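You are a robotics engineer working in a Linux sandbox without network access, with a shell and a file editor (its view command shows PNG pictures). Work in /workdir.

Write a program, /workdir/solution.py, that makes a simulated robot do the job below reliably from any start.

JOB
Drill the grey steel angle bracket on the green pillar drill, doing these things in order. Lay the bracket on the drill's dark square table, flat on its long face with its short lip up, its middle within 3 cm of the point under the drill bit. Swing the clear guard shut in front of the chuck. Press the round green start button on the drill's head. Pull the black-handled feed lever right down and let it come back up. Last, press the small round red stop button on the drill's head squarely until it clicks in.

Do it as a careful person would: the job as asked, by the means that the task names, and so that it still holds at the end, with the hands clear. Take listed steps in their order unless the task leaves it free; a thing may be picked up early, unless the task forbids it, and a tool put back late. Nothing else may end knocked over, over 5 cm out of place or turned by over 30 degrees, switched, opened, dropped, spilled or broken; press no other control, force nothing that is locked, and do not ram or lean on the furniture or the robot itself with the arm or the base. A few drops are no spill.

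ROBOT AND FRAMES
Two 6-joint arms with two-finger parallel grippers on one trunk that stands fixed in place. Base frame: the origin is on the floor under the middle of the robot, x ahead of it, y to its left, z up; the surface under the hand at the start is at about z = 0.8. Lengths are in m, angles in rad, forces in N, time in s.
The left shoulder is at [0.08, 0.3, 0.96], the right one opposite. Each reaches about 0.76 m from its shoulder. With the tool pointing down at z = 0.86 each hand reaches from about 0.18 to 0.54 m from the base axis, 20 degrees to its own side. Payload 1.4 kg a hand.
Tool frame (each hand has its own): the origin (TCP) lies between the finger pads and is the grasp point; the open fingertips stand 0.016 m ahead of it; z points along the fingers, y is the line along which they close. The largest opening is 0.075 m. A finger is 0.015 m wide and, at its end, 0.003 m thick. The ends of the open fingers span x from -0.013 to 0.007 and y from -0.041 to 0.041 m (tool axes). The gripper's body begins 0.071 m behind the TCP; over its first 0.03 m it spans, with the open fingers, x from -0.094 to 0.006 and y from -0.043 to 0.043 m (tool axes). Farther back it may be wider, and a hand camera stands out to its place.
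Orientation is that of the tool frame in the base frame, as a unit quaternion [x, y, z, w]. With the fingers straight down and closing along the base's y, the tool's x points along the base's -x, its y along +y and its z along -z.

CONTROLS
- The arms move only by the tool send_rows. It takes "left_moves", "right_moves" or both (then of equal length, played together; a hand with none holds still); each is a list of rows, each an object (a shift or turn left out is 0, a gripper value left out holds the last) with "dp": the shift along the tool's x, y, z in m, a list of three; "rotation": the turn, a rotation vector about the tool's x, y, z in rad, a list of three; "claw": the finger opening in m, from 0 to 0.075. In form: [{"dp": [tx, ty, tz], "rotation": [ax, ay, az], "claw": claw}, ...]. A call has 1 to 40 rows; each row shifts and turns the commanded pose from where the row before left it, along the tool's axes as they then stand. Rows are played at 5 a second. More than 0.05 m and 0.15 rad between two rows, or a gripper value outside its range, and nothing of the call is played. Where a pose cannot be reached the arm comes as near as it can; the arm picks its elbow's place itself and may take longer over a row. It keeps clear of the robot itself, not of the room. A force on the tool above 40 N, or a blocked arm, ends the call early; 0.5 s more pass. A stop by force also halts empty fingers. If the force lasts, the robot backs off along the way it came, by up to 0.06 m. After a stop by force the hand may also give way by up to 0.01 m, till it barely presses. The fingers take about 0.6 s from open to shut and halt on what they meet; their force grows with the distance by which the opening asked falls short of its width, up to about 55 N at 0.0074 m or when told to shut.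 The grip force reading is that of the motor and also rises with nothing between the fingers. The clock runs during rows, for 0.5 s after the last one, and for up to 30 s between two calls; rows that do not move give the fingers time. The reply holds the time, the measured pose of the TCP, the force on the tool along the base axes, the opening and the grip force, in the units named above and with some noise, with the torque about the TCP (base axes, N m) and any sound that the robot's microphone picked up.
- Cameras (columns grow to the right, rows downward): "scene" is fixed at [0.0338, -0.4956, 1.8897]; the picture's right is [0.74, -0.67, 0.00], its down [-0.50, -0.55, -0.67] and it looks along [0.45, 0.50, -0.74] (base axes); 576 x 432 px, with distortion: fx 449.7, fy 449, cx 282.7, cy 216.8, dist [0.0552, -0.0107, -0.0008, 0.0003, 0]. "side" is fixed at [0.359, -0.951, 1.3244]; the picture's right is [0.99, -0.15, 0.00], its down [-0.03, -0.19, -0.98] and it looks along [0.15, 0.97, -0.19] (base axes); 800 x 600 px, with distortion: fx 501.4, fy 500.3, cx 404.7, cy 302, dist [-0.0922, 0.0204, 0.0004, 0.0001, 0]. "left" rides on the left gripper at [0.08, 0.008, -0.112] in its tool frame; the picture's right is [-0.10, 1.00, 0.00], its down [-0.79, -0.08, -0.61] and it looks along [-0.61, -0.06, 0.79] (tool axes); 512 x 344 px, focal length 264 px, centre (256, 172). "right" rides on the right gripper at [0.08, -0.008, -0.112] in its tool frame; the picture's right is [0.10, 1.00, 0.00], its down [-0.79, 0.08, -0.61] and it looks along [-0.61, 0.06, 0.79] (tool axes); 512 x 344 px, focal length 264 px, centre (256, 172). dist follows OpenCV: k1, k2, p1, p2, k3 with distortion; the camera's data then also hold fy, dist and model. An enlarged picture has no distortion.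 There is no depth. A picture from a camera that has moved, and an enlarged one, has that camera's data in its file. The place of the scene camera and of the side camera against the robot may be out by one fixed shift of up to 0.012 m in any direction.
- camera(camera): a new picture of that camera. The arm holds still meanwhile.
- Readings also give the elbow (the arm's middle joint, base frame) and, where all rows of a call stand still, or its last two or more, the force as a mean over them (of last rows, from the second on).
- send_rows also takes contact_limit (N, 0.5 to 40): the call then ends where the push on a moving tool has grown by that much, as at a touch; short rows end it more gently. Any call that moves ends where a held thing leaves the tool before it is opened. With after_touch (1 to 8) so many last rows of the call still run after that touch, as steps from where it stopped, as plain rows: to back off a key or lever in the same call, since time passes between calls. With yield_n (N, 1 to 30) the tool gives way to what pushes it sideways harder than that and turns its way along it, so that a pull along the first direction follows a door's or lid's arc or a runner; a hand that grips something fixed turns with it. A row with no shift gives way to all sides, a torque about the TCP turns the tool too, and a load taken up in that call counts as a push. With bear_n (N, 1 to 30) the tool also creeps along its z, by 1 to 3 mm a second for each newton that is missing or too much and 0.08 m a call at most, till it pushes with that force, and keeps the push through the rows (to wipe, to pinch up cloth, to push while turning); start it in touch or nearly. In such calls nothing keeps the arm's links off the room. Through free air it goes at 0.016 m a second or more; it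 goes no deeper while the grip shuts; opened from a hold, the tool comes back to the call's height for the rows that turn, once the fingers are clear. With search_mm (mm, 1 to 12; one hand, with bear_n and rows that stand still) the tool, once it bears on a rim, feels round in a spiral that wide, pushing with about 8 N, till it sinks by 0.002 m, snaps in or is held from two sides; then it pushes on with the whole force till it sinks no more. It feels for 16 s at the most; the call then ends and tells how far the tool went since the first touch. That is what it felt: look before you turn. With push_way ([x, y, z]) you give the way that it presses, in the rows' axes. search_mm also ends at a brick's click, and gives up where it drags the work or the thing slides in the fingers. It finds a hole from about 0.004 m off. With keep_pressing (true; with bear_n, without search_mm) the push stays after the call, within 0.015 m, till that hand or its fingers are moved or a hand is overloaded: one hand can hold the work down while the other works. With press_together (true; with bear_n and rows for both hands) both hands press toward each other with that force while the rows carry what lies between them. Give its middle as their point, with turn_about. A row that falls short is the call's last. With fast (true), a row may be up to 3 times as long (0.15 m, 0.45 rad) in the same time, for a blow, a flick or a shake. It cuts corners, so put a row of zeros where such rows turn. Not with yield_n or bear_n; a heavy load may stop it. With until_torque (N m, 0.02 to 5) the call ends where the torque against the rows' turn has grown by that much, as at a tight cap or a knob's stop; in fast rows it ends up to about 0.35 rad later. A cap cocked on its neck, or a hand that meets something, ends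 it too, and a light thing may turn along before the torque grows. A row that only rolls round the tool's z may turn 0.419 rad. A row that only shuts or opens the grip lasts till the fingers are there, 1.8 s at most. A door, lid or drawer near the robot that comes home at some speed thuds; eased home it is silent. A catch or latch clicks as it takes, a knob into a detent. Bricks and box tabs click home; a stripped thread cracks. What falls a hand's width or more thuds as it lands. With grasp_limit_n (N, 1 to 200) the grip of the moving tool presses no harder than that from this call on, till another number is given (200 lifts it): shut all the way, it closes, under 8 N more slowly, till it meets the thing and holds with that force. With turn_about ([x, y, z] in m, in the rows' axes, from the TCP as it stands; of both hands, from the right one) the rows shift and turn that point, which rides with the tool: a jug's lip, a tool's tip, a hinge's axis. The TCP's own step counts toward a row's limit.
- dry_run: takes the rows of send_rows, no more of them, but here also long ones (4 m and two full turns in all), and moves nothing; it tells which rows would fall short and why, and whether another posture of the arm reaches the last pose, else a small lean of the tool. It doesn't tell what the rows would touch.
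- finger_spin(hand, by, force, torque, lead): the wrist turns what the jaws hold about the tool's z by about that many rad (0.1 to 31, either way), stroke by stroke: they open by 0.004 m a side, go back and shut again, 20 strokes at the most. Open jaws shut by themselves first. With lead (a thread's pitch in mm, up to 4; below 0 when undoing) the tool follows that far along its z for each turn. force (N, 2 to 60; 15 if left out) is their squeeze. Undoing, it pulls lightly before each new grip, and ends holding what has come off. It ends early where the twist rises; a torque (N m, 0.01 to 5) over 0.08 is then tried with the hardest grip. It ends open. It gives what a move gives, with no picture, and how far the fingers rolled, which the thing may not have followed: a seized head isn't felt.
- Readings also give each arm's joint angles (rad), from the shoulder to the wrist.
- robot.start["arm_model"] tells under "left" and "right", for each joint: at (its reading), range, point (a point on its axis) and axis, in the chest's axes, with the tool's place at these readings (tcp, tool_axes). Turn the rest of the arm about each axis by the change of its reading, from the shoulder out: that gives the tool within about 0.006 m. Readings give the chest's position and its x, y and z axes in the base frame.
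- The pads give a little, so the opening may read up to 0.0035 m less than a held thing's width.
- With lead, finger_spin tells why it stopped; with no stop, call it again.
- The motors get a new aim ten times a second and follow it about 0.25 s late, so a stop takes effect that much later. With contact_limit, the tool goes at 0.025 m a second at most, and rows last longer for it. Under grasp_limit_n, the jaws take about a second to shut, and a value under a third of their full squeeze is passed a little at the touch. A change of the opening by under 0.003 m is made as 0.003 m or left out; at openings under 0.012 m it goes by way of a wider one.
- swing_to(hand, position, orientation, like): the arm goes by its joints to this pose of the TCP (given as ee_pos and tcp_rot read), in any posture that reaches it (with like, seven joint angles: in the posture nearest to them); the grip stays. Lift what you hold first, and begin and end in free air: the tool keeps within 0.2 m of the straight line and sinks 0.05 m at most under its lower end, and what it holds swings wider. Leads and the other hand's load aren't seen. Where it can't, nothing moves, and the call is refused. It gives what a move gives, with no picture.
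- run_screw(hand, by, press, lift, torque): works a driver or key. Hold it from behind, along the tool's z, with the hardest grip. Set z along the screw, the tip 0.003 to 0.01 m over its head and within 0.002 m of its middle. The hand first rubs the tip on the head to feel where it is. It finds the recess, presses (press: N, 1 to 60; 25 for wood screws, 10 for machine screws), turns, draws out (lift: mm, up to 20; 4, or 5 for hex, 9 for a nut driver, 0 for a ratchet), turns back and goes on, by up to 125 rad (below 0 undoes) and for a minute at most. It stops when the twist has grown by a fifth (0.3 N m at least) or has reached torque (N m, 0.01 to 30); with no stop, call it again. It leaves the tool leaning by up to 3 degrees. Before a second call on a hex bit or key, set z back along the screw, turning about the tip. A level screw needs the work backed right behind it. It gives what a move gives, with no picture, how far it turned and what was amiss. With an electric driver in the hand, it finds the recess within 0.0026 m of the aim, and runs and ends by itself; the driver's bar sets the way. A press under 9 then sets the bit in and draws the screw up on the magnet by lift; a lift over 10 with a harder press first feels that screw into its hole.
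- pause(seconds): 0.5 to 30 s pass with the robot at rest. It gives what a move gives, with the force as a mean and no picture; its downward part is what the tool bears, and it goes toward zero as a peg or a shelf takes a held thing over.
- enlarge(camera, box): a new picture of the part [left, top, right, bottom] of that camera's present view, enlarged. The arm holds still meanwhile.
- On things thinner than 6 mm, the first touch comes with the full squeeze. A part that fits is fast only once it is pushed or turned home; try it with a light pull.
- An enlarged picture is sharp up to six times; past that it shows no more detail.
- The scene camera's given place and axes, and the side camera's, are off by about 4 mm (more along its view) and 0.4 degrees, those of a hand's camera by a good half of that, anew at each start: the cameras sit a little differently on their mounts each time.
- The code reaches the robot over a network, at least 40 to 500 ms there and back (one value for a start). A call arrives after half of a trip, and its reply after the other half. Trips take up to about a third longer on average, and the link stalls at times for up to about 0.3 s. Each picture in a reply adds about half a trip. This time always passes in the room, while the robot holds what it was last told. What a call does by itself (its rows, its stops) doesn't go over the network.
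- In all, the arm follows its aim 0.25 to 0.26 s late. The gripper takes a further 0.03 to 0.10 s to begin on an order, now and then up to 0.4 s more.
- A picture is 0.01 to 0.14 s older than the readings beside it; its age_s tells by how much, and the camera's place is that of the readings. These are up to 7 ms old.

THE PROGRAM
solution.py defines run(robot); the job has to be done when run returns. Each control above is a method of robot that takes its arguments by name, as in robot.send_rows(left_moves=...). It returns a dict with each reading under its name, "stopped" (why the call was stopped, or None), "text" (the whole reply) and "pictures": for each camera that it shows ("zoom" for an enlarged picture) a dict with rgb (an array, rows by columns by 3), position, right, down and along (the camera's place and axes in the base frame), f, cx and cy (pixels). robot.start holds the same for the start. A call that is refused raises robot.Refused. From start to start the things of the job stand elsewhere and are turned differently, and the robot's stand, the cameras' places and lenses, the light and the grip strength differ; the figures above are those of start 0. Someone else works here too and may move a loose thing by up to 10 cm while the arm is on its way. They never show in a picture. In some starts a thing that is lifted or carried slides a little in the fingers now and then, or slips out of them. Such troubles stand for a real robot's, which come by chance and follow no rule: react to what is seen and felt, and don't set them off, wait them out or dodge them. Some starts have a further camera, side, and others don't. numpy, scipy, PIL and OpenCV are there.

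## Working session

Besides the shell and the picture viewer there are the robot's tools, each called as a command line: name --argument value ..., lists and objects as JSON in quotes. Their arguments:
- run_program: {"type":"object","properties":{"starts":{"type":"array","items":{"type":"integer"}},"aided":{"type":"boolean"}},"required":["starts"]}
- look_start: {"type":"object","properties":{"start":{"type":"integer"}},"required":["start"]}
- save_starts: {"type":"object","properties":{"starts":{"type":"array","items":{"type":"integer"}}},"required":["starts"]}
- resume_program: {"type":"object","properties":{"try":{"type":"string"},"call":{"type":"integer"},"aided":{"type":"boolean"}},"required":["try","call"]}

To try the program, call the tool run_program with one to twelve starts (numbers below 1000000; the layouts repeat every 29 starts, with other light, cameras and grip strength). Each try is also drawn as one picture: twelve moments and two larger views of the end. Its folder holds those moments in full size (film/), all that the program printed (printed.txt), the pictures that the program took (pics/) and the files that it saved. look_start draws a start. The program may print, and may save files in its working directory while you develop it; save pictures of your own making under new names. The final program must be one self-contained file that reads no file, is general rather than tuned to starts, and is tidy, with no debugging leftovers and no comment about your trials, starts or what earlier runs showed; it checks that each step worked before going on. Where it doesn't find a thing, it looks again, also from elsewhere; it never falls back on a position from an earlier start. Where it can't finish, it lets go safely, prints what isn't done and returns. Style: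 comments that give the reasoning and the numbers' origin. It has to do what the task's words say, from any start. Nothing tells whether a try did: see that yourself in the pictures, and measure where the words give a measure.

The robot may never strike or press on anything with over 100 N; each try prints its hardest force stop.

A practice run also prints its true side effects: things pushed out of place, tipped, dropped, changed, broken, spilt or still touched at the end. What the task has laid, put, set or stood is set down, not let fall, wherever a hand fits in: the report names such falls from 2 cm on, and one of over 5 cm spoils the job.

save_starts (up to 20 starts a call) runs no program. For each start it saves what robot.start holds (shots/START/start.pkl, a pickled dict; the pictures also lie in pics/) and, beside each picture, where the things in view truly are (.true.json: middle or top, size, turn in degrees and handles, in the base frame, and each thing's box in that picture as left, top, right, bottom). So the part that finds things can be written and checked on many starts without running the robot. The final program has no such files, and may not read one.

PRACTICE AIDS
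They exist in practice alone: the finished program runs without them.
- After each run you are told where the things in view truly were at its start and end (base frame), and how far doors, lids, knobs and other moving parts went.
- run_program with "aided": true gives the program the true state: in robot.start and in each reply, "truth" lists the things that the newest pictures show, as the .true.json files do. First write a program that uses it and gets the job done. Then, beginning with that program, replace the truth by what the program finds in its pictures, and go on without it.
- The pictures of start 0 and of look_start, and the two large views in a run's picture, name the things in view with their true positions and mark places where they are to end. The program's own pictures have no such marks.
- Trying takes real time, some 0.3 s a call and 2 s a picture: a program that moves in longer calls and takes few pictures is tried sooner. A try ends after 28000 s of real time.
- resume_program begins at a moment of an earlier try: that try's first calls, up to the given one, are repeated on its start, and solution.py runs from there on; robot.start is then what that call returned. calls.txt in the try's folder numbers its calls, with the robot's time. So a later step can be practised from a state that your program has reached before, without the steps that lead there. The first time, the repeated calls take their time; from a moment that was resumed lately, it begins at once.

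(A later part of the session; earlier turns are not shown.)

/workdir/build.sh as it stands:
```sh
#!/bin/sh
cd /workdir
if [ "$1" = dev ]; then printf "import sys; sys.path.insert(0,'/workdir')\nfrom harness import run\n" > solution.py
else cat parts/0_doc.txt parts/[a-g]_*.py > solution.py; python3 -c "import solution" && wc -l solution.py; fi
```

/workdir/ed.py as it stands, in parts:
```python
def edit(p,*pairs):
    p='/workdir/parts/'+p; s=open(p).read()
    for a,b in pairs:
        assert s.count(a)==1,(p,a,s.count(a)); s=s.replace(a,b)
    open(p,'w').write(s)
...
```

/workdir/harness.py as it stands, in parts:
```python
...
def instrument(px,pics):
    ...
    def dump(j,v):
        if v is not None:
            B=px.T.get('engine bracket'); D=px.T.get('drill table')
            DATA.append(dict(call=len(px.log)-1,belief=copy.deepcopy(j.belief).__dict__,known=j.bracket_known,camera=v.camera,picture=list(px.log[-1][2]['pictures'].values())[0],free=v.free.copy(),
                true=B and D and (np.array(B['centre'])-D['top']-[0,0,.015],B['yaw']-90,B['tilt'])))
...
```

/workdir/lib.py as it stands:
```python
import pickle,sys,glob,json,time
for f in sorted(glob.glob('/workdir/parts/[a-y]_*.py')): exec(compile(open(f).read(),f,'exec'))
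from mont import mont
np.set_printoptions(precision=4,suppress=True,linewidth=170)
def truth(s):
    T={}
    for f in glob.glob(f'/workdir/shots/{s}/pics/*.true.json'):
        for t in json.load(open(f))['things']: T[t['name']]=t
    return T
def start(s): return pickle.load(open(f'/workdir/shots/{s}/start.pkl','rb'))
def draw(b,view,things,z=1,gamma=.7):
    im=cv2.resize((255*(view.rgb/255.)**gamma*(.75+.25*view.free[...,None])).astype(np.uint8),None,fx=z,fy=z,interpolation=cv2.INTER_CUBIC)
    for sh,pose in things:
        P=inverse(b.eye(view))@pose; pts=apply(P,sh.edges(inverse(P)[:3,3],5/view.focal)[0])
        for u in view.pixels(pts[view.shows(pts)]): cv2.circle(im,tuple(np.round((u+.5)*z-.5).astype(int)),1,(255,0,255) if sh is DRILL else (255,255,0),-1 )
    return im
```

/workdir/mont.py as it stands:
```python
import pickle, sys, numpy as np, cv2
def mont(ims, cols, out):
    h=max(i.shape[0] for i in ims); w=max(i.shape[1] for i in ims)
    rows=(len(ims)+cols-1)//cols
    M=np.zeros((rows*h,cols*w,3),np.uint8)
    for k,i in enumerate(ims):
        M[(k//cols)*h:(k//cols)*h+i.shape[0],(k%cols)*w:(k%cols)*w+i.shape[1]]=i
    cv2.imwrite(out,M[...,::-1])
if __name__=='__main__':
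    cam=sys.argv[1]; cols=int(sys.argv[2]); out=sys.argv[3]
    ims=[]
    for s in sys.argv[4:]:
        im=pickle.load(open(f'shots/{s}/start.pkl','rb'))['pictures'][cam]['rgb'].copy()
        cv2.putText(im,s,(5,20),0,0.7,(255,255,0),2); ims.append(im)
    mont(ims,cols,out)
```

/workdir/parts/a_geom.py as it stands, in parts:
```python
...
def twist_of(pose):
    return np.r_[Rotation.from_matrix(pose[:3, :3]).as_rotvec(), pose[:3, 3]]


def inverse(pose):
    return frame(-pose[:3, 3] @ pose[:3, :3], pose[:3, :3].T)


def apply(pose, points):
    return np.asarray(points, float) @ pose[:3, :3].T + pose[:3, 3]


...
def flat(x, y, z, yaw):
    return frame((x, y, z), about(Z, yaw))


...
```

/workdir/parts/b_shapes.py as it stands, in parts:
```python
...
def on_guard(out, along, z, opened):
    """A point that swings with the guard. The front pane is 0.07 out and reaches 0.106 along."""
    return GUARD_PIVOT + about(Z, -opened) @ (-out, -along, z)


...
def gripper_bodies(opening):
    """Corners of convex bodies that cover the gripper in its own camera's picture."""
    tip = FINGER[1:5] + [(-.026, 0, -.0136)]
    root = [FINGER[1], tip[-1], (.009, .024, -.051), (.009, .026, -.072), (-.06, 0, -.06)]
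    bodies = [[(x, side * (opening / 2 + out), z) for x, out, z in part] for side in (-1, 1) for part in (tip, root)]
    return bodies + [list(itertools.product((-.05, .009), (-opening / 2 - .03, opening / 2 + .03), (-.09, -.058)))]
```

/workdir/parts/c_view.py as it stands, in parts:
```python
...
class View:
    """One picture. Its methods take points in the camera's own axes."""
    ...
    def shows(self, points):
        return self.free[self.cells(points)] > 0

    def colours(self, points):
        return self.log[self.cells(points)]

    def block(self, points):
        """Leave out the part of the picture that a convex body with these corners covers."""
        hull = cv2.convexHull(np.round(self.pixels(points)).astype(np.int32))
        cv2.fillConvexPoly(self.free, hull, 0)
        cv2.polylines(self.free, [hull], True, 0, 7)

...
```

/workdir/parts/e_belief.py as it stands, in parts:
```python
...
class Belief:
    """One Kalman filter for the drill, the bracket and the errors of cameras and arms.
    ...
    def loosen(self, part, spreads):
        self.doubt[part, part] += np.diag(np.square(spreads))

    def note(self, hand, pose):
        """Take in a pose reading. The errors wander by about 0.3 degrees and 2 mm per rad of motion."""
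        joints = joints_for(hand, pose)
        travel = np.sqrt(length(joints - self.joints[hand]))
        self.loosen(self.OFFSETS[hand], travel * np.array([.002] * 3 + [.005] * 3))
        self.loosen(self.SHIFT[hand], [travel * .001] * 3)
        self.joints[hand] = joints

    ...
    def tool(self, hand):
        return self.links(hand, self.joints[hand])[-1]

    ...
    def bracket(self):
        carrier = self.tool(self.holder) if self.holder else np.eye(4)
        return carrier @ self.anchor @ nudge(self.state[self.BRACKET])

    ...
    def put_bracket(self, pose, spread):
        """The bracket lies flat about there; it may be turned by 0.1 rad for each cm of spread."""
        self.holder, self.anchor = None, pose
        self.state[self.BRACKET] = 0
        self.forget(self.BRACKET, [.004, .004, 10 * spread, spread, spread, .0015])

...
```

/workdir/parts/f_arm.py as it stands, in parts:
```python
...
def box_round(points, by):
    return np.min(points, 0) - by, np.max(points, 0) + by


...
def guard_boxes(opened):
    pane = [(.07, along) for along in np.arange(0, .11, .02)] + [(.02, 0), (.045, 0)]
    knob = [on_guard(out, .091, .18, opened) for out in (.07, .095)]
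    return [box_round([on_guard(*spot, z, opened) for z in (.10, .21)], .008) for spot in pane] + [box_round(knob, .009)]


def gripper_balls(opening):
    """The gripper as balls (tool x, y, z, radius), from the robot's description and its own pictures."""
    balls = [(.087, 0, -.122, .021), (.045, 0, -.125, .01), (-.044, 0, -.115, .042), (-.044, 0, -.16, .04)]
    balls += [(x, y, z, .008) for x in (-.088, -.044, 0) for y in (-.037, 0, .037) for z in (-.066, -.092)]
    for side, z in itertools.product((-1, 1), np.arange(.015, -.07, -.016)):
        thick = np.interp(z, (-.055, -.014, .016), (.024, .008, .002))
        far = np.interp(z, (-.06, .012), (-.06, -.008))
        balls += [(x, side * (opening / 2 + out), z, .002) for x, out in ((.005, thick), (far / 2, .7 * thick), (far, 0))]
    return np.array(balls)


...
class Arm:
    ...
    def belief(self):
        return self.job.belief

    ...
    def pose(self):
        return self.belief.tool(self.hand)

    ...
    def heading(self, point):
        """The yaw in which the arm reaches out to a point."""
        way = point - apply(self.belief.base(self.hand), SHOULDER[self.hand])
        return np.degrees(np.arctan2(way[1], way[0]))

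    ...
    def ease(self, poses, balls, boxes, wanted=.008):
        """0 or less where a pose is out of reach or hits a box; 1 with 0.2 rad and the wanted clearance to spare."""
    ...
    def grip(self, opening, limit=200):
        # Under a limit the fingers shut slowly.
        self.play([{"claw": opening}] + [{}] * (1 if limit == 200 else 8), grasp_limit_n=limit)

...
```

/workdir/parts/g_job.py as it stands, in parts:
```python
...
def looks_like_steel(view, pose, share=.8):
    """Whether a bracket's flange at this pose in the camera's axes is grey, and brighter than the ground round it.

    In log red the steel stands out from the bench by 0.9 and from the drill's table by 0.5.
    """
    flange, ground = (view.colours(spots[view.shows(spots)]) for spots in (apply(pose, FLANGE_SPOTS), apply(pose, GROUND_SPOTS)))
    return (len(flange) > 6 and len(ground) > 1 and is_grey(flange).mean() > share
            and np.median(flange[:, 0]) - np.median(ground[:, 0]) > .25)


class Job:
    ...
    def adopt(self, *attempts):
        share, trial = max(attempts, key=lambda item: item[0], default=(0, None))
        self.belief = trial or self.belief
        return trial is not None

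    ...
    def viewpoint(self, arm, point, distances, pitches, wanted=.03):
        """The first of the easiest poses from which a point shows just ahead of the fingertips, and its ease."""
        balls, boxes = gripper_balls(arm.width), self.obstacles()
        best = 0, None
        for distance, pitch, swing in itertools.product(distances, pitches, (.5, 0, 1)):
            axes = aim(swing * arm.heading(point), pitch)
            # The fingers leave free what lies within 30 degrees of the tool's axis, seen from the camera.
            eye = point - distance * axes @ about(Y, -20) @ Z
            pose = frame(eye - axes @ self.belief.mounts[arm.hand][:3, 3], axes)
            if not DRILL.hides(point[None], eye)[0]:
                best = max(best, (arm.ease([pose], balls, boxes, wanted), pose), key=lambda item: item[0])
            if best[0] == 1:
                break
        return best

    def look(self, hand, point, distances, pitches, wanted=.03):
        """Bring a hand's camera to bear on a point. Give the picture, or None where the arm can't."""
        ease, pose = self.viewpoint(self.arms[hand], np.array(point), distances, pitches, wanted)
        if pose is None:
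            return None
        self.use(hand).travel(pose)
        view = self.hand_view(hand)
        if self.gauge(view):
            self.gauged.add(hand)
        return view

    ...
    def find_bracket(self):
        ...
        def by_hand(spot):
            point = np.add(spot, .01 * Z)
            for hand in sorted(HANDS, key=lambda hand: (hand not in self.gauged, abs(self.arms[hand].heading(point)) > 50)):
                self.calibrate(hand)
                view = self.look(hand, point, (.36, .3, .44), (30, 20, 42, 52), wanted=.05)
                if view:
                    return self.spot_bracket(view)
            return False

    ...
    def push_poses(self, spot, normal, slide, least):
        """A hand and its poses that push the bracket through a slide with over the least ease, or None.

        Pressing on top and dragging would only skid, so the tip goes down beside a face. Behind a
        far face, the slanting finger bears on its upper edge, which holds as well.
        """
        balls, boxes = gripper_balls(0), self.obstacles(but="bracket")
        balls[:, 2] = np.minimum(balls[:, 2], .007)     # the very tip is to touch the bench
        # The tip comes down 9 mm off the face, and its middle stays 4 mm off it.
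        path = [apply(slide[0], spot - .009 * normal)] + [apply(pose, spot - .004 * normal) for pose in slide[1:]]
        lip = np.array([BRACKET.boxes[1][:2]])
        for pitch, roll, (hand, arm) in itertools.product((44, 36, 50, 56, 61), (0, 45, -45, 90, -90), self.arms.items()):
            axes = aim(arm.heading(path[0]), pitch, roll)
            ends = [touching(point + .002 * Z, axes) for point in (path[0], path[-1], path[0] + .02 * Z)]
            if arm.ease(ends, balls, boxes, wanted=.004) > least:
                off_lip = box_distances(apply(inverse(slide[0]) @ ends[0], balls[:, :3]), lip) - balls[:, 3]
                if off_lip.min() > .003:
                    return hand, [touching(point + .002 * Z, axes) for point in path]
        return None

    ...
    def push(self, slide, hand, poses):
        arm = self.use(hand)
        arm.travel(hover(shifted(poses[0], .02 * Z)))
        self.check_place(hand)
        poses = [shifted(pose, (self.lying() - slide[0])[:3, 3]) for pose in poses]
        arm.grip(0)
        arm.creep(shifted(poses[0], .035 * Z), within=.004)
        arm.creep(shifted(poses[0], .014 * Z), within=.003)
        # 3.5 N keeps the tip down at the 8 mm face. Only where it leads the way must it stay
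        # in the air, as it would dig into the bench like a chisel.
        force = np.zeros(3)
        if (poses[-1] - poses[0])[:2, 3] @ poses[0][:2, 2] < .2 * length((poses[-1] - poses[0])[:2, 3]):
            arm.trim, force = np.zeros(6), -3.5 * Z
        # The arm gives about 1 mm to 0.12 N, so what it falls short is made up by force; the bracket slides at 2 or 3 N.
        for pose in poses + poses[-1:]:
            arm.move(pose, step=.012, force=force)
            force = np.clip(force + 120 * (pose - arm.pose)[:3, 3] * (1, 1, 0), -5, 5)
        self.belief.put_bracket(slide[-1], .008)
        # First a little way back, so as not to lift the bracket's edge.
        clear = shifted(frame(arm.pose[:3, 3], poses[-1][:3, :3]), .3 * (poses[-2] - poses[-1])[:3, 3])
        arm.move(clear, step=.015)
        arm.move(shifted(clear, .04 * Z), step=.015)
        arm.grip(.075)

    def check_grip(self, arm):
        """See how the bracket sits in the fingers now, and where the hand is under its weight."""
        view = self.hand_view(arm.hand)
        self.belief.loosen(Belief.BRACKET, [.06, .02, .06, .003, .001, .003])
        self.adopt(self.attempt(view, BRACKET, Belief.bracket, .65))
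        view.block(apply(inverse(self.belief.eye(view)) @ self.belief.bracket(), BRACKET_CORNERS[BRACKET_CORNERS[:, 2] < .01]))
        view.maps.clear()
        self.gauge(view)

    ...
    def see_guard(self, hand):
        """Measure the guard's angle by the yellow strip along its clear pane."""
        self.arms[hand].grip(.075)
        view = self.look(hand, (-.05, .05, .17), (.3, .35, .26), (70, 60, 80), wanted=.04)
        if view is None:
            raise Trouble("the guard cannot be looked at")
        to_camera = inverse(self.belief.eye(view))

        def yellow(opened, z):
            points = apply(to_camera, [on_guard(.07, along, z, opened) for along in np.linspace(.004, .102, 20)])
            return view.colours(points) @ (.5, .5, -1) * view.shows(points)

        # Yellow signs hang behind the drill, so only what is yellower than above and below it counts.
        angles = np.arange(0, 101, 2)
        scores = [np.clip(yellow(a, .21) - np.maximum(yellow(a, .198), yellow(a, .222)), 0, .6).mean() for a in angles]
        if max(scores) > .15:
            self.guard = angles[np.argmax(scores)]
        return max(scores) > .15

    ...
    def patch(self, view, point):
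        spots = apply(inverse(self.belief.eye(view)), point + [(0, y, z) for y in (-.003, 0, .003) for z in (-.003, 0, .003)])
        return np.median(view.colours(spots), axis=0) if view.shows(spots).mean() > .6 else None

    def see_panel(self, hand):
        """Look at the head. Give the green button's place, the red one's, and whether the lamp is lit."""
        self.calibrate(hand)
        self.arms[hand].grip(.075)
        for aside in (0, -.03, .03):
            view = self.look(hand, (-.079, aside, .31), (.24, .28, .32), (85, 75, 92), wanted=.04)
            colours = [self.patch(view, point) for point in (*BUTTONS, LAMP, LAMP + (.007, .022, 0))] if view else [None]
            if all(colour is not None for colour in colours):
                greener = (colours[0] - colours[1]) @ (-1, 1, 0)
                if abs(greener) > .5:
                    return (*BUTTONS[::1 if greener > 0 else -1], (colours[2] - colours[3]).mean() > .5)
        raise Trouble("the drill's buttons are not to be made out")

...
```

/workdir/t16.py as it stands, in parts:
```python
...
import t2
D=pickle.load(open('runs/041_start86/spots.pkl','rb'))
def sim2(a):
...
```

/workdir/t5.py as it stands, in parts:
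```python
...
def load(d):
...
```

```bash
cd /workdir && cat > t17.py <<'E'
from lib import *
L=pickle.load(open('runs/041_start86/calls.pkl','rb')); D=pickle.load(open('runs/041_start86/spots.pkl','rb'))
print([d['call'] for d in D])
b=Belief(L[0][2]); b.__dict__.update(copy.deepcopy(D[1]['belief']))
def view(b,i,w):
    v=View('right',L[i][2]['pictures']['right']); b.note('right',v.pose@inverse(b.mounts['right']))
    for body in gripper_bodies(w): v.block(apply(inverse(b.eye(v))@b.tool('right'),body))
    return v
v=view(b,11,.075); b.put_bracket(flat(.112,-.170,BENCH_Z,0),.001); print(b.fit(v,BRACKET,Belief.bracket))
for i,w in ((13,.075),(22,0),(28,0),(32,0),(34,0),(38,0),(40,0),(42,0),(44,0)):
    v=view(b,i,w); T0=b.tool('right')
    for name,sh,of in (('plain',0,0),('loose',.004,.015)):
        c=copy.deepcopy(b); c.loosen(Belief.SHIFT['right'],[sh]*3); c.loosen(Belief.OFFSETS['right'],[0,0,0,of,of,of]); q=c.fit(v,BRACKET,Belief.bracket)
        print(i,name,'elb %.2f q%.2f'%(b.joints['right'][2],q),(apply(T0,TIP)*1000).round(),(apply(c.tool('right'),TIP)*1000).round(),np.degrees(twist_of(inverse(T0)@c.tool('right'))[:3]).round(1),(c.bracket()[:3,3]*1000).round())
        if i==13 and name=='plain': keep=c
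    if i==13: b=keep; print(np.degrees(b.state[34:40]).round(1),b.state[46:49])
E
OMP_NUM_THREADS=1 python3 t17.py; OMP_NUM_THREADS=1 timeout 500 python3 t2.py | cut -c1-260
```

```text
[7, 11, 48]
0.9883720930232558
13 plain elb 1.14 q1.00 [ 100. -223.  -44.] [  99. -222.  -45.] [0.1 0.1 0. ] [ 112. -170. -118.]
13 loose elb 1.14 q1.00 [ 100. -223.  -44.] [ 100. -222.  -46.] [0.1 0.1 0.1] [ 112. -170. -118.]
[-0.1 -0.2 -0.2 -3.6  1.2 -3. ] [-0.0099 -0.0006  0.0015]
22 plain elb 0.50 q0.48 [ 143. -207.  -83.] [ 139. -213.  -90.] [ 0.7  0.  -0.1] [ 112. -170. -118.]
22 loose elb 0.50 q1.00 [ 143. -207.  -83.] [ 132. -212.  -83.] [ 0.1  0.2 -0.1] [ 112. -170. -118.]
28 plain elb 0.57 q0.50 [ 141. -208. -102.] [ 136. -207. -112.] [ 0.5  0.1 -0.5] [ 112. -170. -118.]
28 loose elb 0.57 q1.00 [ 141. -208. -102.] [ 130. -214. -109.] [ 0.7  0.2 -0.2] [ 112. -170. -118.]
32 plain elb 0.52 q0.67 [ 141. -207. -106.] [ 138. -213. -109.] [ 0.2  0.  -0.1] [ 112. -170. -118.]
32 loose elb 0.52 q1.00 [ 141. -207. -106.] [ 134. -212. -106.] [-0.1  0.2 -0.1] [ 112. -170. -118.]
34 plain elb 0.50 q0.66 [ 142. -208. -110.] [ 140. -213. -113.] [0.2 0.  0.1] [ 112. -170. -118.]
34 loose elb 0.50 q1.00 [ 142. -208. -110.] [ 135. -212. -109.] [-0.4  0.2  0.1] [ 112. -170. -118.]
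38 plain elb 0.53 q0.66 [ 133. -207. -110.] [ 131. -208. -110.] [-0.1  0.1  0. ] [ 112. -170. -118.]
38 loose elb 0.53 q1.00 [ 133. -207. -110.] [ 128. -213. -109.] [-0.3 -0.   0.3] [ 112. -170. -118.]
40 plain elb 0.57 q0.88 [ 125. -207. -109.] [ 123. -207. -109.] [-0.1  0.1  0. ] [ 112. -170. -118.]
40 loose elb 0.57 q1.00 [ 125. -207. -109.] [ 121. -212. -109.] [-0.2 -0.1  0.3] [ 112. -170. -118.]
42 plain elb 0.51 q0.94 [ 119. -208. -109.] [ 116. -207. -110.] [-0.1  0.1 -0. ] [ 112. -170. -118.]
42 loose elb 0.51 q1.00 [ 119. -208. -109.] [ 114. -212. -109.] [-0.1 -0.1  0.3] [ 112. -170. -118.]
44 plain elb 0.47 q0.68 [ 110. -207. -109.] [ 109. -210. -111.] [ 0.1 -0.3  0.1] [ 112. -170. -118.]
44 loose elb 0.47 q1.00 [ 110. -207. -109.] [ 105. -212. -109.] [-0.  -0.   0.3] [ 112. -170. -118.]
1 (-.029 -.176 0) PUSHr e1.02 34,20 7cm p50 r0 (-.091 -.191 18) PUSHr e1.39 34,8 7cm p44 r0 (-.158 -.212 18) r0/66 1.0T l0/74 1.0G 0s
3 (.104 -.230 0) PUSHr e0.62 34,-4 7cm p56 r90 (.037 -.217 -18) PUSHr e0.93 34,21 7cm p44 r90 (-.026 -.210 0) r0/50 1.0T l0/74 1.0G 1s
12 (-.058 -.172 0) PUSHr e1.63 -33,-36 2cm p44 r0 (-.048 -.171 14) PUSHr e1.10 34,21 7cm p44 r45 (-.105 -.201 32) PUSHr e1.49 34,-5 7cm p44 r0 (-.169 -.225 14) r0/66 1.0T l0/74 1.0G 1s
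15 (-.036 -.177 0) PUSHr e0.83 34,20 7cm p44 r0 (-.098 -.192 18) PUSHr e1.44 34,7 7cm p44 r0 (-.165 -.213 18) r0/66 1.0T l0/74 1.0G 0s
22 (.098 -.229 0) PUSHr e0.65 34,20 7cm p56 r90 (.036 -.242 18) r0/50 1.0T l0/74 1.0G 1s
24 (-.141 -.165 0) PUSHr e1.92 34,8 5cm p44 r0 (-.191 -.165 0) r0/74 1.0G 0s
26 (-.089 -.186 0) PUSHr e1.57 34,20 7cm p44 r0 (-.151 -.199 18) l0/74 1.0G 0s
28 (.112 -.170 0) PUSHr e0.51 34,-19 6cm p61 r90 (.066 -.172 -29) PUSHr e0.74 34,8 7cm p50 r90 (.005 -.172 -29) PUSHr e1.03 34,21 7cm p44 r90 (-.055 -.170 -12) PUSHr e1.74 -34,-36 4cm p44 r0 (-.035 -.171 17) PUSHr e1.02 34,8 7cm p44 r0 (-.103 -.191 17) PUSHr e
```

```bash
cd /workdir && for r in 036_start119 036_start138 037_start148 037_start167; do echo == $r; grep -E "push right|push left|lag|PRINT|spot|carry" runs/$r/dev.txt | cut -c1-150 | head -16; done
```

```text
== 036_start119
   spot True [0.96, 0.96, 0.96] (0.104 -0.229 -0.120 y0) true (0.104 -0.230 -0.120 y0 t0)
   spot True [0.99, 0.84] (0.104 -0.234 -0.119 y-0) true (0.104 -0.230 -0.120 y0 t0)
#11 t30 push right at [0.034 0.008] 7cm to (0.034 -0.229 -0.120 y0) p56 r90
    lag -1,-1,2 4,1,2 3,-1,2 2,-1,2 4,-1,2 4,-1,1 3,0,2 3,1,1 2,1,1
   spot True [0.96, 0.86] (0.032 -0.232 -0.120 y-0) true (0.033 -0.233 -0.120 y0 t0)
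   spot True [0.99, 0.82] (0.032 -0.234 -0.120 y-1) true (0.033 -0.233 -0.120 y0 t0)
#37 t69 carry ('right', 0, 50) (-0.068 0.000 0.000 y20)
   spot True [0.97, 0.83] (-0.067 0.002 0.001 y20) true (-0.066 0.002 0.000 y20 t0)
#64 t106 carry ('right', 0, 74) (-0.008 0.000 0.000 y0)
   spot True [1.0, 0.91] (-0.007 0.004 0.000 y0) true (-0.006 0.004 0.000 y0 t0)
   spot True [1.0, 0.95] (-0.007 0.004 0.000 y1) true (-0.006 0.004 0.000 y0 t0)
PRINT The bracket is drilled and the drill is stopped.
== 036_start138
   spot True [1.0, 1.0, 0.85] (0.100 -0.230 -0.120 y-0) true (0.098 -0.229 -0.120 y0 t0)
   spot True [0.99, 0.83] (0.096 -0.229 -0.120 y-0) true (0.098 -0.229 -0.120 y0 t0)
#11 t31 push right at [ 0.034 -0.02 ] 7cm to (0.055 -0.211 -0.120 y-48) p50 r90
    lag 1,0,2 4,0,2 5,1,2 4,1,2 4,0,2 3,-1,2 3,-2,1 3,-3,2 2,-2,1
   spot True [0.97, 0.86] (0.042 -0.219 -0.120 y-29) true (0.043 -0.219 -0.120 y-29 t0)
   spot True [0.97, 0.75] (0.041 -0.219 -0.120 y-29) true (0.043 -0.219 -0.120 y-29 t0)
#36 t74 push right at [0.034 0.021] 7cm to (-0.012 -0.205 -0.120 y3) p50 r0
    lag -2,-1,1 7,-7,1 5,-3,1 4,0,0 2,2,0 1,2,0 1,1,0 1,1,0 1,1,0
   spot True [0.97, 0.62] (-0.016 -0.181 -0.120 y-20) true (-0.015 -0.181 -0.120 y-21 t0)
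   spot True [0.99, 0.8] (-0.016 -0.181 -0.119 y-21) true (-0.015 -0.181 -0.120 y-21 t0)
#61 t109 push right at [0.034 0.008] 6cm to (-0.072 -0.172 -0.120 y-20) p44 r0
    lag -3,-1,2 8,-3,2 7,-3,2 4,0,1 4,1,1 2,1,1 2,1,1 2,1,1
   spot True [0.96, 0.83] (-0.070 -0.171 -0.120 y-22) true (-0.070 -0.171 -0.120 y-22 t0)
   spot True [0.98, 0.81] (-0.071 -0.172 -0.119 y-23) true (-0.070 -0.171 -0.120 y-22 t0)
#87 t145 push right at [-0.034 -0.036] 5cm to (-0.045 -0.174 -0.120 y13) p44 r0
    lag -7,-2,0 -18,4,-1
== 037_start148
   spot True [1.0, 1.0, 0.87] (0.105 -0.230 -0.120 y-1) true (0.104 -0.230 -0.120 y0 t0)
   spot True [0.98, 0.83] (0.102 -0.232 -0.120 y0) true (0.104 -0.230 -0.120 y0 t0)
#11 t33 push right at [0.034 0.021] 7cm to (0.042 -0.243 -0.120 y17) p56 r90
PRINT Trying again: the bracket seems to have been moved
   spot True [1.0, 0.86, 0.27] (0.082 -0.287 -0.120 y6) true (0.082 -0.287 -0.120 y6 t0)
   spot True [1.0, 0.81] (0.082 -0.287 -0.119 y6) true (0.082 -0.287 -0.120 y6 t0)
#19 t50 carry ('right', 0, 50) (-0.068 0.000 0.000 y20)
   spot True [0.95, 0.85] (-0.068 -0.002 0.001 y20) true (-0.067 -0.002 0.000 y20 t0)
#48 t96 carry ('right', 0, 74) (-0.008 0.000 0.000 y0)
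   spot True [1.0, 0.93] (-0.008 0.002 0.000 y1) true (-0.008 0.002 0.000 y0 t0)
   spot True [1.0, 0.95] (-0.008 0.002 0.000 y1) true (-0.008 0.002 0.000 y0 t0)
PRINT The bracket is drilled and the drill is stopped.
== 037_start167
   spot True [0.96, 0.96, 0.96] (0.098 -0.228 -0.120 y-0) true (0.098 -0.229 -0.120 y0 t0)
   spot True [1.0, 0.86] (0.098 -0.231 -0.120 y-0) true (0.098 -0.229 -0.120 y0 t0)
#11 t32 push right at [ 0.034 -0.02 ] 7cm to (0.045 -0.206 -0.120 y-34) p50 r90
    lag -1,-1,3 5,1,3 5,0,2 4,1,3 4,-2,2 3,-2,2 3,-2,2 2,-1,2 2,-1,2
   spot True [0.97, 0.86] (0.034 -0.219 -0.120 y-13) true (0.035 -0.220 -0.120 y-13 t0)
   spot True [0.98, 0.85] (0.035 -0.220 -0.120 y-13) true (0.035 -0.220 -0.120 y-13 t0)
#39 t78 push right at [0.034 0.021] 7cm to (-0.029 -0.218 -0.120 y5) p44 r45
    lag 1,0,0 5,-3,0 4,-2,0 3,0,0 2,1,0 2,1,0 1,2,-1 1,1,0 1,1,0
   spot True [0.98, 0.86] (-0.036 -0.208 -0.120 y-9) true (-0.036 -0.209 -0.120 y-10 t0)
   spot True [0.99, 0.88] (-0.037 -0.210 -0.119 y-10) true (-0.036 -0.209 -0.120 y-10 t0)
#64 t115 carry ('right', 0, 46) (-0.068 -0.035 0.000 y20)
   spot True [0.97, 0.79] (-0.069 -0.034 0.000 y20) true (-0.068 -0.033 0.000 y20 t0)
#93 t158 carry ('right', 0, 74) (-0.008 0.000 0.000 y0)
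   spot True [1.0, 0.95] (-0.008 -0.001 0.000 y1) true (-0.008 0.000 0.000 y0 t0)
   spot True [1.0, 0.93] (-0.008 -0.000 0.000 y0) true (-0.008 0.000 0.000 y0 t0)
PRINT The bracket is drilled and the drill is stopped.
```

```bash
cd /workdir && grep -l "left the tool\|slipped" runs/*/printed.txt runs/*/dev.txt; for f in $(grep -l "left the tool" runs/*/dev.txt); do echo == $f; grep -B4 -A6 -m1 "left the tool" $f | cut -c1-170; done 2>/dev/null | head -90
```

```text
runs/008_start13/printed.txt
runs/008_start8/printed.txt
runs/011_start6/printed.txt
runs/015_start1/printed.txt
runs/024_start94/printed.txt
runs/036_start138/printed.txt
runs/037_start139/printed.txt
runs/040_start181/printed.txt
runs/011_start6/dev.txt
runs/012_start6/dev.txt
runs/014_start10/dev.txt
runs/014_start17/dev.txt
runs/015_start1/dev.txt
runs/021_start1/dev.txt
runs/021_start3/dev.txt
runs/022_start12/dev.txt
runs/022_start24/dev.txt
runs/025_start87/dev.txt
runs/028_start11/dev.txt
runs/028_start14/dev.txt
runs/036_start138/dev.txt
runs/037_start139/dev.txt
== runs/011_start6/dev.txt
#96 t171 pull_lever 
   gauge #99 right q0.67 [ 0.1 -0.1 -0. ] [-0. -1.  0.]
   creep r #104 [-1.2  0.  -0.3] [ 0.  -0.1  0. ] trim [-0.2  0.3 -0.3  0.2  0.5  0.1]
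   creep r #106 [-1.  -0.3  1. ] [-0.1 -0.1  0. ] trim [-0.2  0.3 -0.3  0.2  0.5  0.1]
   ! 123 ['stopped in row 1 (right hand): the held thing left the tool; the commanded pose is now the measured one']
   creep r #134 [-1.2 -0.7  0.3] [-0.1  0.1  0.1] trim [-0.3  0.7 -1.   0.8  0.4  0.3]
   ! 158 ['stopped in row 1 (right hand): the held thing left the tool; the commanded pose is now the measured one']
   creep r #168 [-0.2 -0.6 -0.8] [-0.1 -0.2  0.2] trim [-0.2  0.6 -0.7  0.5  0.3  0.1]
   ! 187 ['stopped in row 1 (right hand): the arm was blocked (hand on something outside); the commanded pose is now the ']
#193 t304 switch 
   gauge #196 right q0.85 [ 0.4 -0.2  0.1] [ 1. -1. -0.]
== runs/012_start6/dev.txt
   ! 115 ['stopped in row 1 (right hand): the arm was blocked (hand on something outside); the commanded pose is now the ']
   ! 116 ['stopped in row 7 (right hand): the arm was blocked (hand on something outside); the commanded pose is now the ']
   ! 117 ['stopped in row 5 (right hand): the arm was blocked (hand on something outside); the commanded pose is now the ']
      push r [ -1.1   0.  -10.5] [ -2.8   1.5 -64. ] [-0.6 12.6  0.6] F [3.1, 2.7, 7.9] w 0.033 lev 61.2 56.4
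   ! 119 ['stopped in row 4 (right hand): the held thing left the tool; the commanded pose is now the measured one']
PRINT Trying again: the lever did not come right down
#122 t222 recover 
#124 t225 pull_lever 
   gauge #127 right q0.74 [-0.   0.1  0.3] [-1. -1.  0.]
   creep r #133 [-0.8  0.4  0.8] [-0.  -0.2  0.2] trim [ 0.1  0.4 -0.6  0.7 -0.4 -0.1]
      push r [-1.3  0.  -1.5] [2.9 1.5 4.6] [-0.1 -1.6 -1. ] F [0.9, 0.6, -0.5] w 0.0311 lev 3.3 3.2
== runs/014_start10/dev.txt
   gauge #110 right q0.86 [ 0.1 -0.1  0.1] [-1. -1. -0.]
   lever up True -0.0
   gauge #112 right q0.69 [-0. -0.  0.] [-0. -0. -1.]
    lev 3/3:2 6/6:3 10/9:3 13/12:4 17/17:4 21/20:5 25/24:5 29/28:6 33/32:6 38/36:6 44/42:6 50/49:6 54/52:5 58/56:6 63/60:6 69/66:6 75/72:6 81/78:6 83/80:5 85/80:6 86/80:7
   ! 149 ['stopped in row 2 (right hand): the held thing left the tool; the commanded pose is now the measured one']
   gauge #154 right q0.84 [ 0.1  0.1 -0.2] [ 0. -1.  0.]
   lever up True -0.0
#154 t274 switch 
   gauge #157 right q0.85 [ 0.1 -0.1 -0. ] [1. 0. 0.]
   panel right True
   gauge #160 right q0.84 [-0.4  0.   0. ] [-1.  3.  0.]
== runs/014_start17/dev.txt
   gauge #117 right q0.88 [-0.1 -0.1 -0.2] [-1.  1. -2.]
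   lever up True -0.0
   gauge #119 right q0.71 [-0.1  0.1  0.1] [-0.  2. -1.]
    lev 4/4:2 8/7:2 12/11:3 15/14:3 18/18:4 22/21:4 26/25:5 29/28:5 33/31:6 37/36:6 41/39:6 47/44:7 50/48:7 55/53:7 62/60:7 67/65:6 73/71:7 79/77:6 82/80:6 84/80:6 84/80:
   ! 155 ['stopped in row 1 (right hand): the held thing left the tool; the commanded pose is now the measured one']
   gauge #160 right q0.89 [ 0.3  0.  -0.3] [-0. -1. -0.]
   lever up True -0.0
#160 t258 switch 
   gauge #163 right q0.88 [ 0.2 -0.2 -0. ] [ 2. -1.  1.]
   panel right True
   gauge #166 right q0.77 [-0.2  0.3 -0.1] [ 2.  0. -0.]
== runs/015_start1/dev.txt
   spot True [0.99, 0.81] (-0.054 -0.200 -0.119 y-1) true (-0.052 -0.199 -0.120 y-1 t0)
#33 t62 carry ('right', 0, 38) (-0.100 -0.270 -0.120 y0)
   spot True [0.97, 0.77] (-0.055 -0.200 -0.120 y-1) true (-0.052 -0.199 -0.120 y-1 t0)
   creep r #44 [ 3.7 -0.1 -1.8] [-0.  -0.8 -0.1] trim [-0.2  0.   0.3  0.2  0.2 -0.2]
   ! 45 ['stopped in row 5 (right hand): the held thing left the tool; the commanded pose is now the measured one']
PRINT Trying again: the right hand was stopped: stopped in row 5 (right hand): the held thing left the tool; the commanded pose is now the measured one
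#45 t80 recover 
#48 t84 find_bracket 
   gauge #50 right q0.95 [-0.2 -0.1 -0.3] [-2.  2. -1.]
   spot True [0.99, 0.99, 0.99] (-0.086 -0.180 -0.120 y21) true (-0.085 -0.180 -0.120 y21 t0)
   gauge #52 right q0.87 [ 0.1 -0.1  0.1] [-1. -3. -4.]
== runs/021_start1/dev.txt
   gauge #171 right q0.83 [-0.4 -0.1  0.2] [-1.  1. -0.]
   lever up True -0.0
   gauge #173 right q0.86 [-0.  -0.2  0.1] [-1.  0. -0.]
    lev 5/1:2 9/5:2 13/10:2 17/14:3 21/18:3 25/22:3 29/25:4 32/28:4 35/31:5 37/33:6 40/36:6 43/39:7 48/43:8 52/48:8 57/53:8 64/59:8 73/69:8 80/76:6 84/80:6 85/80:6 86/80:
   ! 210 ['stopped in row 1 (right hand): the held thing left the tool; the commanded pose is now the measured one']
   gauge #215 right q0.77 [ 0.3  0.1 -0.2] [ 1. -2. -0.]
   lever up True -0.0
#215 t358 switch 
   gauge #218 right q0.88 [ 0.1  0.  -0.1] [ 1.  0. -0.]
   panel right True
   gauge #221 right q0.79 [-0.1  0.3 -0.1] [3. 3. 1.]
== runs/021_start3/dev.txt
   gauge #155 right q0.81 [ 0.3  0.1 -0.1] [ 1. -2.  0.]
   lever up True -0.0
   gauge #157 right q0.88 [-0.2 -0.2  0.2] [-1.  2. -1.]
    lev 6/0:2 12/6:2 17/11:1 22/16:1 27/21:1 31/25:1 35/29:2 39/33:2 42/36:2
   ! 175 ['stopped in row 1 (right hand): the held thing left the tool; the commanded pose is now the measured one']
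PRINT Trying again: the lever did not come right down
#178 t278 recover 
#180 t281 pull_lever 
   gauge #183 right q0.76 [ 0.  -0.  -0.1] [ 0.  0. -0.]
   lever up True -0.0
   gauge #185 right q0.85 [-0.  -0.1  0. ] [ 0.  0. -0.]
== runs/022_start12/dev.txt
   gauge #156 right q0.88 [-0.4 -0.1  0.2] [-1.  2. -0.]
   lever up True -0.0
   gauge #158 right q0.67 [-0. -0.  0.] [-1.  0. -1.]
    lev 5/4:2 9/9:2 13/13:2 18/17:3 22/21:3 26/25:3 29/29:4 33/32:4 36/35:4 40/38:5 43/42:6 49/47:6 53/52:6 57/56:6 62/60:6 67/66:7 73/72:6 79/77:6 83/82:6 87/84:6 90/84:
   ! 188 ['stopped in row 1 (right hand): the held thing left the tool; the commanded pose is now the measured one']
```

```bash
cd /workdir && for f in runs/036_start138 runs/037_start139; do echo == $f; grep -B3 -A6 -m1 "left the tool" $f/dev.txt | cut -c1-170; done; cat runs/024_start94/printed.txt runs/008_start13/printed.txt | cut -c1-200 | grep -i "left the\|slip"; awk 'length>120{print FILENAME": "FNR": "length}' parts/*; python3 -m pyflakes solution.py 2>&1 | head -3
```

```text
== runs/036_start138
#217 t334 carry ('left', 0, 74) (-0.008 0.000 0.000 y0)
   place [0.96] (-0.181 -0.218 -0.119 y18) true (-0.177 -0.216 -0.120 y18 t0)
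   creep l #228 [-1.1  2.  -3.6] [-0.2  0.   0.5] trim [-0.  -0.7  1.  -0.5 -0.5  1.3]
   ! 229 ['stopped in row 5 (left hand): the held thing left the tool; the commanded pose is now the measured one']
PRINT Trying again: the left hand was stopped: stopped in row 5 (left hand): the held thing left the tool; the commanded pose is now the measured one
#229 t354 recover 
#232 t359 find_bracket 
PRINT Trying again: no free way for the left hand
#232 t359 recover 
#234 t364 find_bracket 
== runs/037_start139
   spot True [0.99, 0.78] (-0.075 -0.318 -0.119 y0) true (-0.074 -0.317 -0.120 y0 t0)
#25 t55 carry ('right', 0, 50) (-0.068 -0.035 0.000 y40)
   place [0.97] (-0.075 -0.318 -0.119 y0) true (-0.074 -0.317 -0.120 y0 t0)
   ! 40 ['stopped in row 5 (right hand): the held thing left the tool; the commanded pose is now the measured one']
PRINT Trying again: the right hand was stopped: stopped in row 5 (right hand): the held thing left the tool; the commanded pose is now the measured one
#40 t76 recover 
#43 t81 find_bracket 
   gauge #45 right q0.95 [ 0.   0.1 -0.1] [-1.  1. -1.]
   spot True [0.96, 0.8] (-0.095 -0.304 -0.120 y5) true (-0.094 -0.304 -0.120 y5 t0)
   gauge #47 right q0.93 [ 0.1 -0.1  0.1] [-2. -1. -1.]
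Trying again: the left hand was stopped: stopped in row 2 (left hand): the held thing left the tool; the commanded pose is now the measured one
r 78.8 err [ -17.    1. -235.] [ 0.2 -0.1  0. ] F [2.2, 0.3, -1.0] w 0.0173 stopped in row 10 (right hand): the held thing left the tool; the commanded pose is now the measured one 
parts/f_arm.py: 29: 121
parts/f_arm.py: 39: 122
parts/g_job.py: 86: 129
parts/g_job.py: 260: 124
parts/g_job.py: 357: 122
parts/g_job.py: 410: 121
parts/g_job.py: 426: 127
parts/g_job.py: 603: 126
parts/g_job.py: 612: 121
python3.13: No module named pyflakes
```

```bash
cd /workdir && cat ed.py && python3 - <<'E'
from ed import *
edit('f_arm.py',
("    return [box_round([on_guard(*spot, z, opened) for z in (.10, .21)], .008) for spot in pane] + [box_round(knob, .009)]",
 "    posts = [[on_guard(*spot, z, opened) for z in (.10, .21)] for spot in pane]\n    return [box_round(post, .008) for post in posts] + [box_round(knob, .009)]"),
("        balls += [(x, side * (opening / 2 + out), z, .002) for x, out in ((.005, thick), (far / 2, .7 * thick), (far, 0))]",
 "        section = (.005, thick), (far / 2, .7 * thick), (far, 0)\n        balls += [(x, side * (opening / 2 + out), z, .002) for x, out in section]"))
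edit('g_job.py',
("    flange, ground = (view.colours(spots[view.shows(spots)]) for spots in (apply(pose, FLANGE_SPOTS), apply(pose, GROUND_SPOTS)))",
 "    flange, ground = (view.colours(spots[view.shows(spots)])\n                      for spots in (apply(pose, FLANGE_SPOTS), apply(pose, GROUND_SPOTS)))"),
("            for hand in sorted(HANDS, key=lambda hand: (hand not in self.gauged, abs(self.arms[hand].heading(point)) > 50)):",
 "            aside = {hand: abs(arm.heading(point)) > 50 for hand, arm in self.arms.items()}\n            for hand in sorted(HANDS, key=lambda hand: (hand not in self.gauged, aside[hand])):"),
("        for pitch, roll, (hand, arm) in itertools.product((44, 36, 50, 56, 61), (0, 45, -45, 90, -90), self.arms.items()):\n",
 "        for pitch, roll, hand in itertools.product((44, 36, 50, 56, 61), (0, 45, -45, 90, -90), HANDS):\n            arm = self.arms[hand]\n"),
("        # The arm gives about 1 mm to 0.12 N, so what it falls short is made up by force; the bracket slides at 2 or 3 N.",
 "        # The bracket slides at 2 or 3 N. The arm gives 1 mm to 0.12 N, so what it falls short is made up by force."),
("        view.block(apply(inverse(self.belief.eye(view)) @ self.belief.bracket(), BRACKET_CORNERS[BRACKET_CORNERS[:, 2] < .01]))",
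 "        flange = BRACKET_CORNERS[BRACKET_CORNERS[:, 2] < .01]\n        view.block(apply(inverse(self.belief.eye(view)) @ self.belief.bracket(), flange))"),
("        spots = apply(inverse(self.belief.eye(view)), point + [(0, y, z) for y in (-.003, 0, .003) for z in (-.003, 0, .003)])",
 "        \"\"\"The colour of a 6 mm square on the head's front, or None where the picture doesn't show it.\"\"\"\n        square = [(0, y, z) for y in (-.003, 0, .003) for z in (-.003, 0, .003)]\n        spots = apply(inverse(self.belief.eye(view)), point + square)"),
("""            colours = [self.patch(view, point) for point in (*BUTTONS, LAMP, LAMP + (.007, .022, 0))] if view else [None]
""","""            colours = [view and self.patch(view, point) for point in (*BUTTONS, LAMP, beside_lamp)]
"""),
("""        self.arms[hand].grip(.075)
        for aside in (0, -.03, .03):
""","""        self.arms[hand].grip(.075)
        beside_lamp = LAMP + (.007, .022, 0)
        for aside in (0, -.03, .03):
"""),
("""                greener = (colours[0] - colours[1]) @ (-1, 1, 0)
""","""                # A step of 0.5 in log colour is a factor of 1.6, far more than shading makes on one face.
                greener = (colours[0] - colours[1]) @ (-1, 1, 0)
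"""))
E
./build.sh; awk 'length>120{print FILENAME": "FNR": "length}' solution.py; python3 - <<'E'
import ast,re,collections
s=open('/workdir/solution.py').read(); t=ast.parse(s)
names=collections.Counter(re.findall(r'[A-Za-z_]\w*',s))
for n in ast.walk(t):
    if isinstance(n,(ast.FunctionDef,ast.ClassDef)) and names[n.name]<2: print('def',n.name)
    if isinstance(n,ast.Name) and isinstance(n.ctx,ast.Store) and names[n.id]<2: print('var',n.id,n.lineno)
    if isinstance(n,ast.Attribute) and isinstance(n.ctx,ast.Store) and names[n.attr]<2: print('attr',n.attr)
for f in ast.walk(t):
    if isinstance(f,ast.FunctionDef):
        st={n.id for n in ast.walk(f) if isinstance(n,ast.Name) and isinstance(n.ctx,ast.Store)}|{a.arg for a in f.args.args}
        ld={n.id for n in ast.walk(f) if isinstance(n,ast.Name) and isinstance(n.ctx,ast.Load)}
        u=st-ld-{'_','self'}
        if u: print(f.name,u)
E
```

```text
def edit(p,*pairs):
    p='/workdir/parts/'+p; s=open(p).read()
    for a,b in pairs:
        assert s.count(a)==1,(p,a,s.count(a)); s=s.replace(a,b)
    open(p,'w').write(s)
def swap(p,a,b,new):
    p='/workdir/parts/'+p; s=open(p).read(); i=s.index(a); j=s.index(b,i+1); open(p,'w').write(s[:i]+new+s[j:])
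1573 solution.py
def run
adopt {'share'}
look {'ease'}
```

```bash
cd /workdir && python3 - <<'E'
from ed import *
edit('g_job.py',
("        share, trial = max(attempts, key=lambda item: item[0], default=(0, None))","        _, trial = max(attempts, key=lambda item: item[0], default=(0, None))"),
("just ahead of the fingertips, and its ease.\"\"\"","just ahead of the fingertips, or None.\"\"\""),
("""            if best[0] == 1:
                break
        return best

    def look(""","""            if best[0] == 1:
                break
        return best[1]

    def look("""),
("        ease, pose = self.viewpoint(","        pose = self.viewpoint("))
E
grep -n "viewpoint" *.py parts/* | grep -v "^solution" | cut -c1-120; ./build.sh; cp solution.py keep/v6.py
```

```text
parts/g_job.py:157:    def viewpoint(self, arm, point, distances, pitches, wanted=.03):
parts/g_job.py:174:        pose = self.viewpoint(self.arms[hand], np.array(point), distances, pitches, wanted)
1573 solution.py
```

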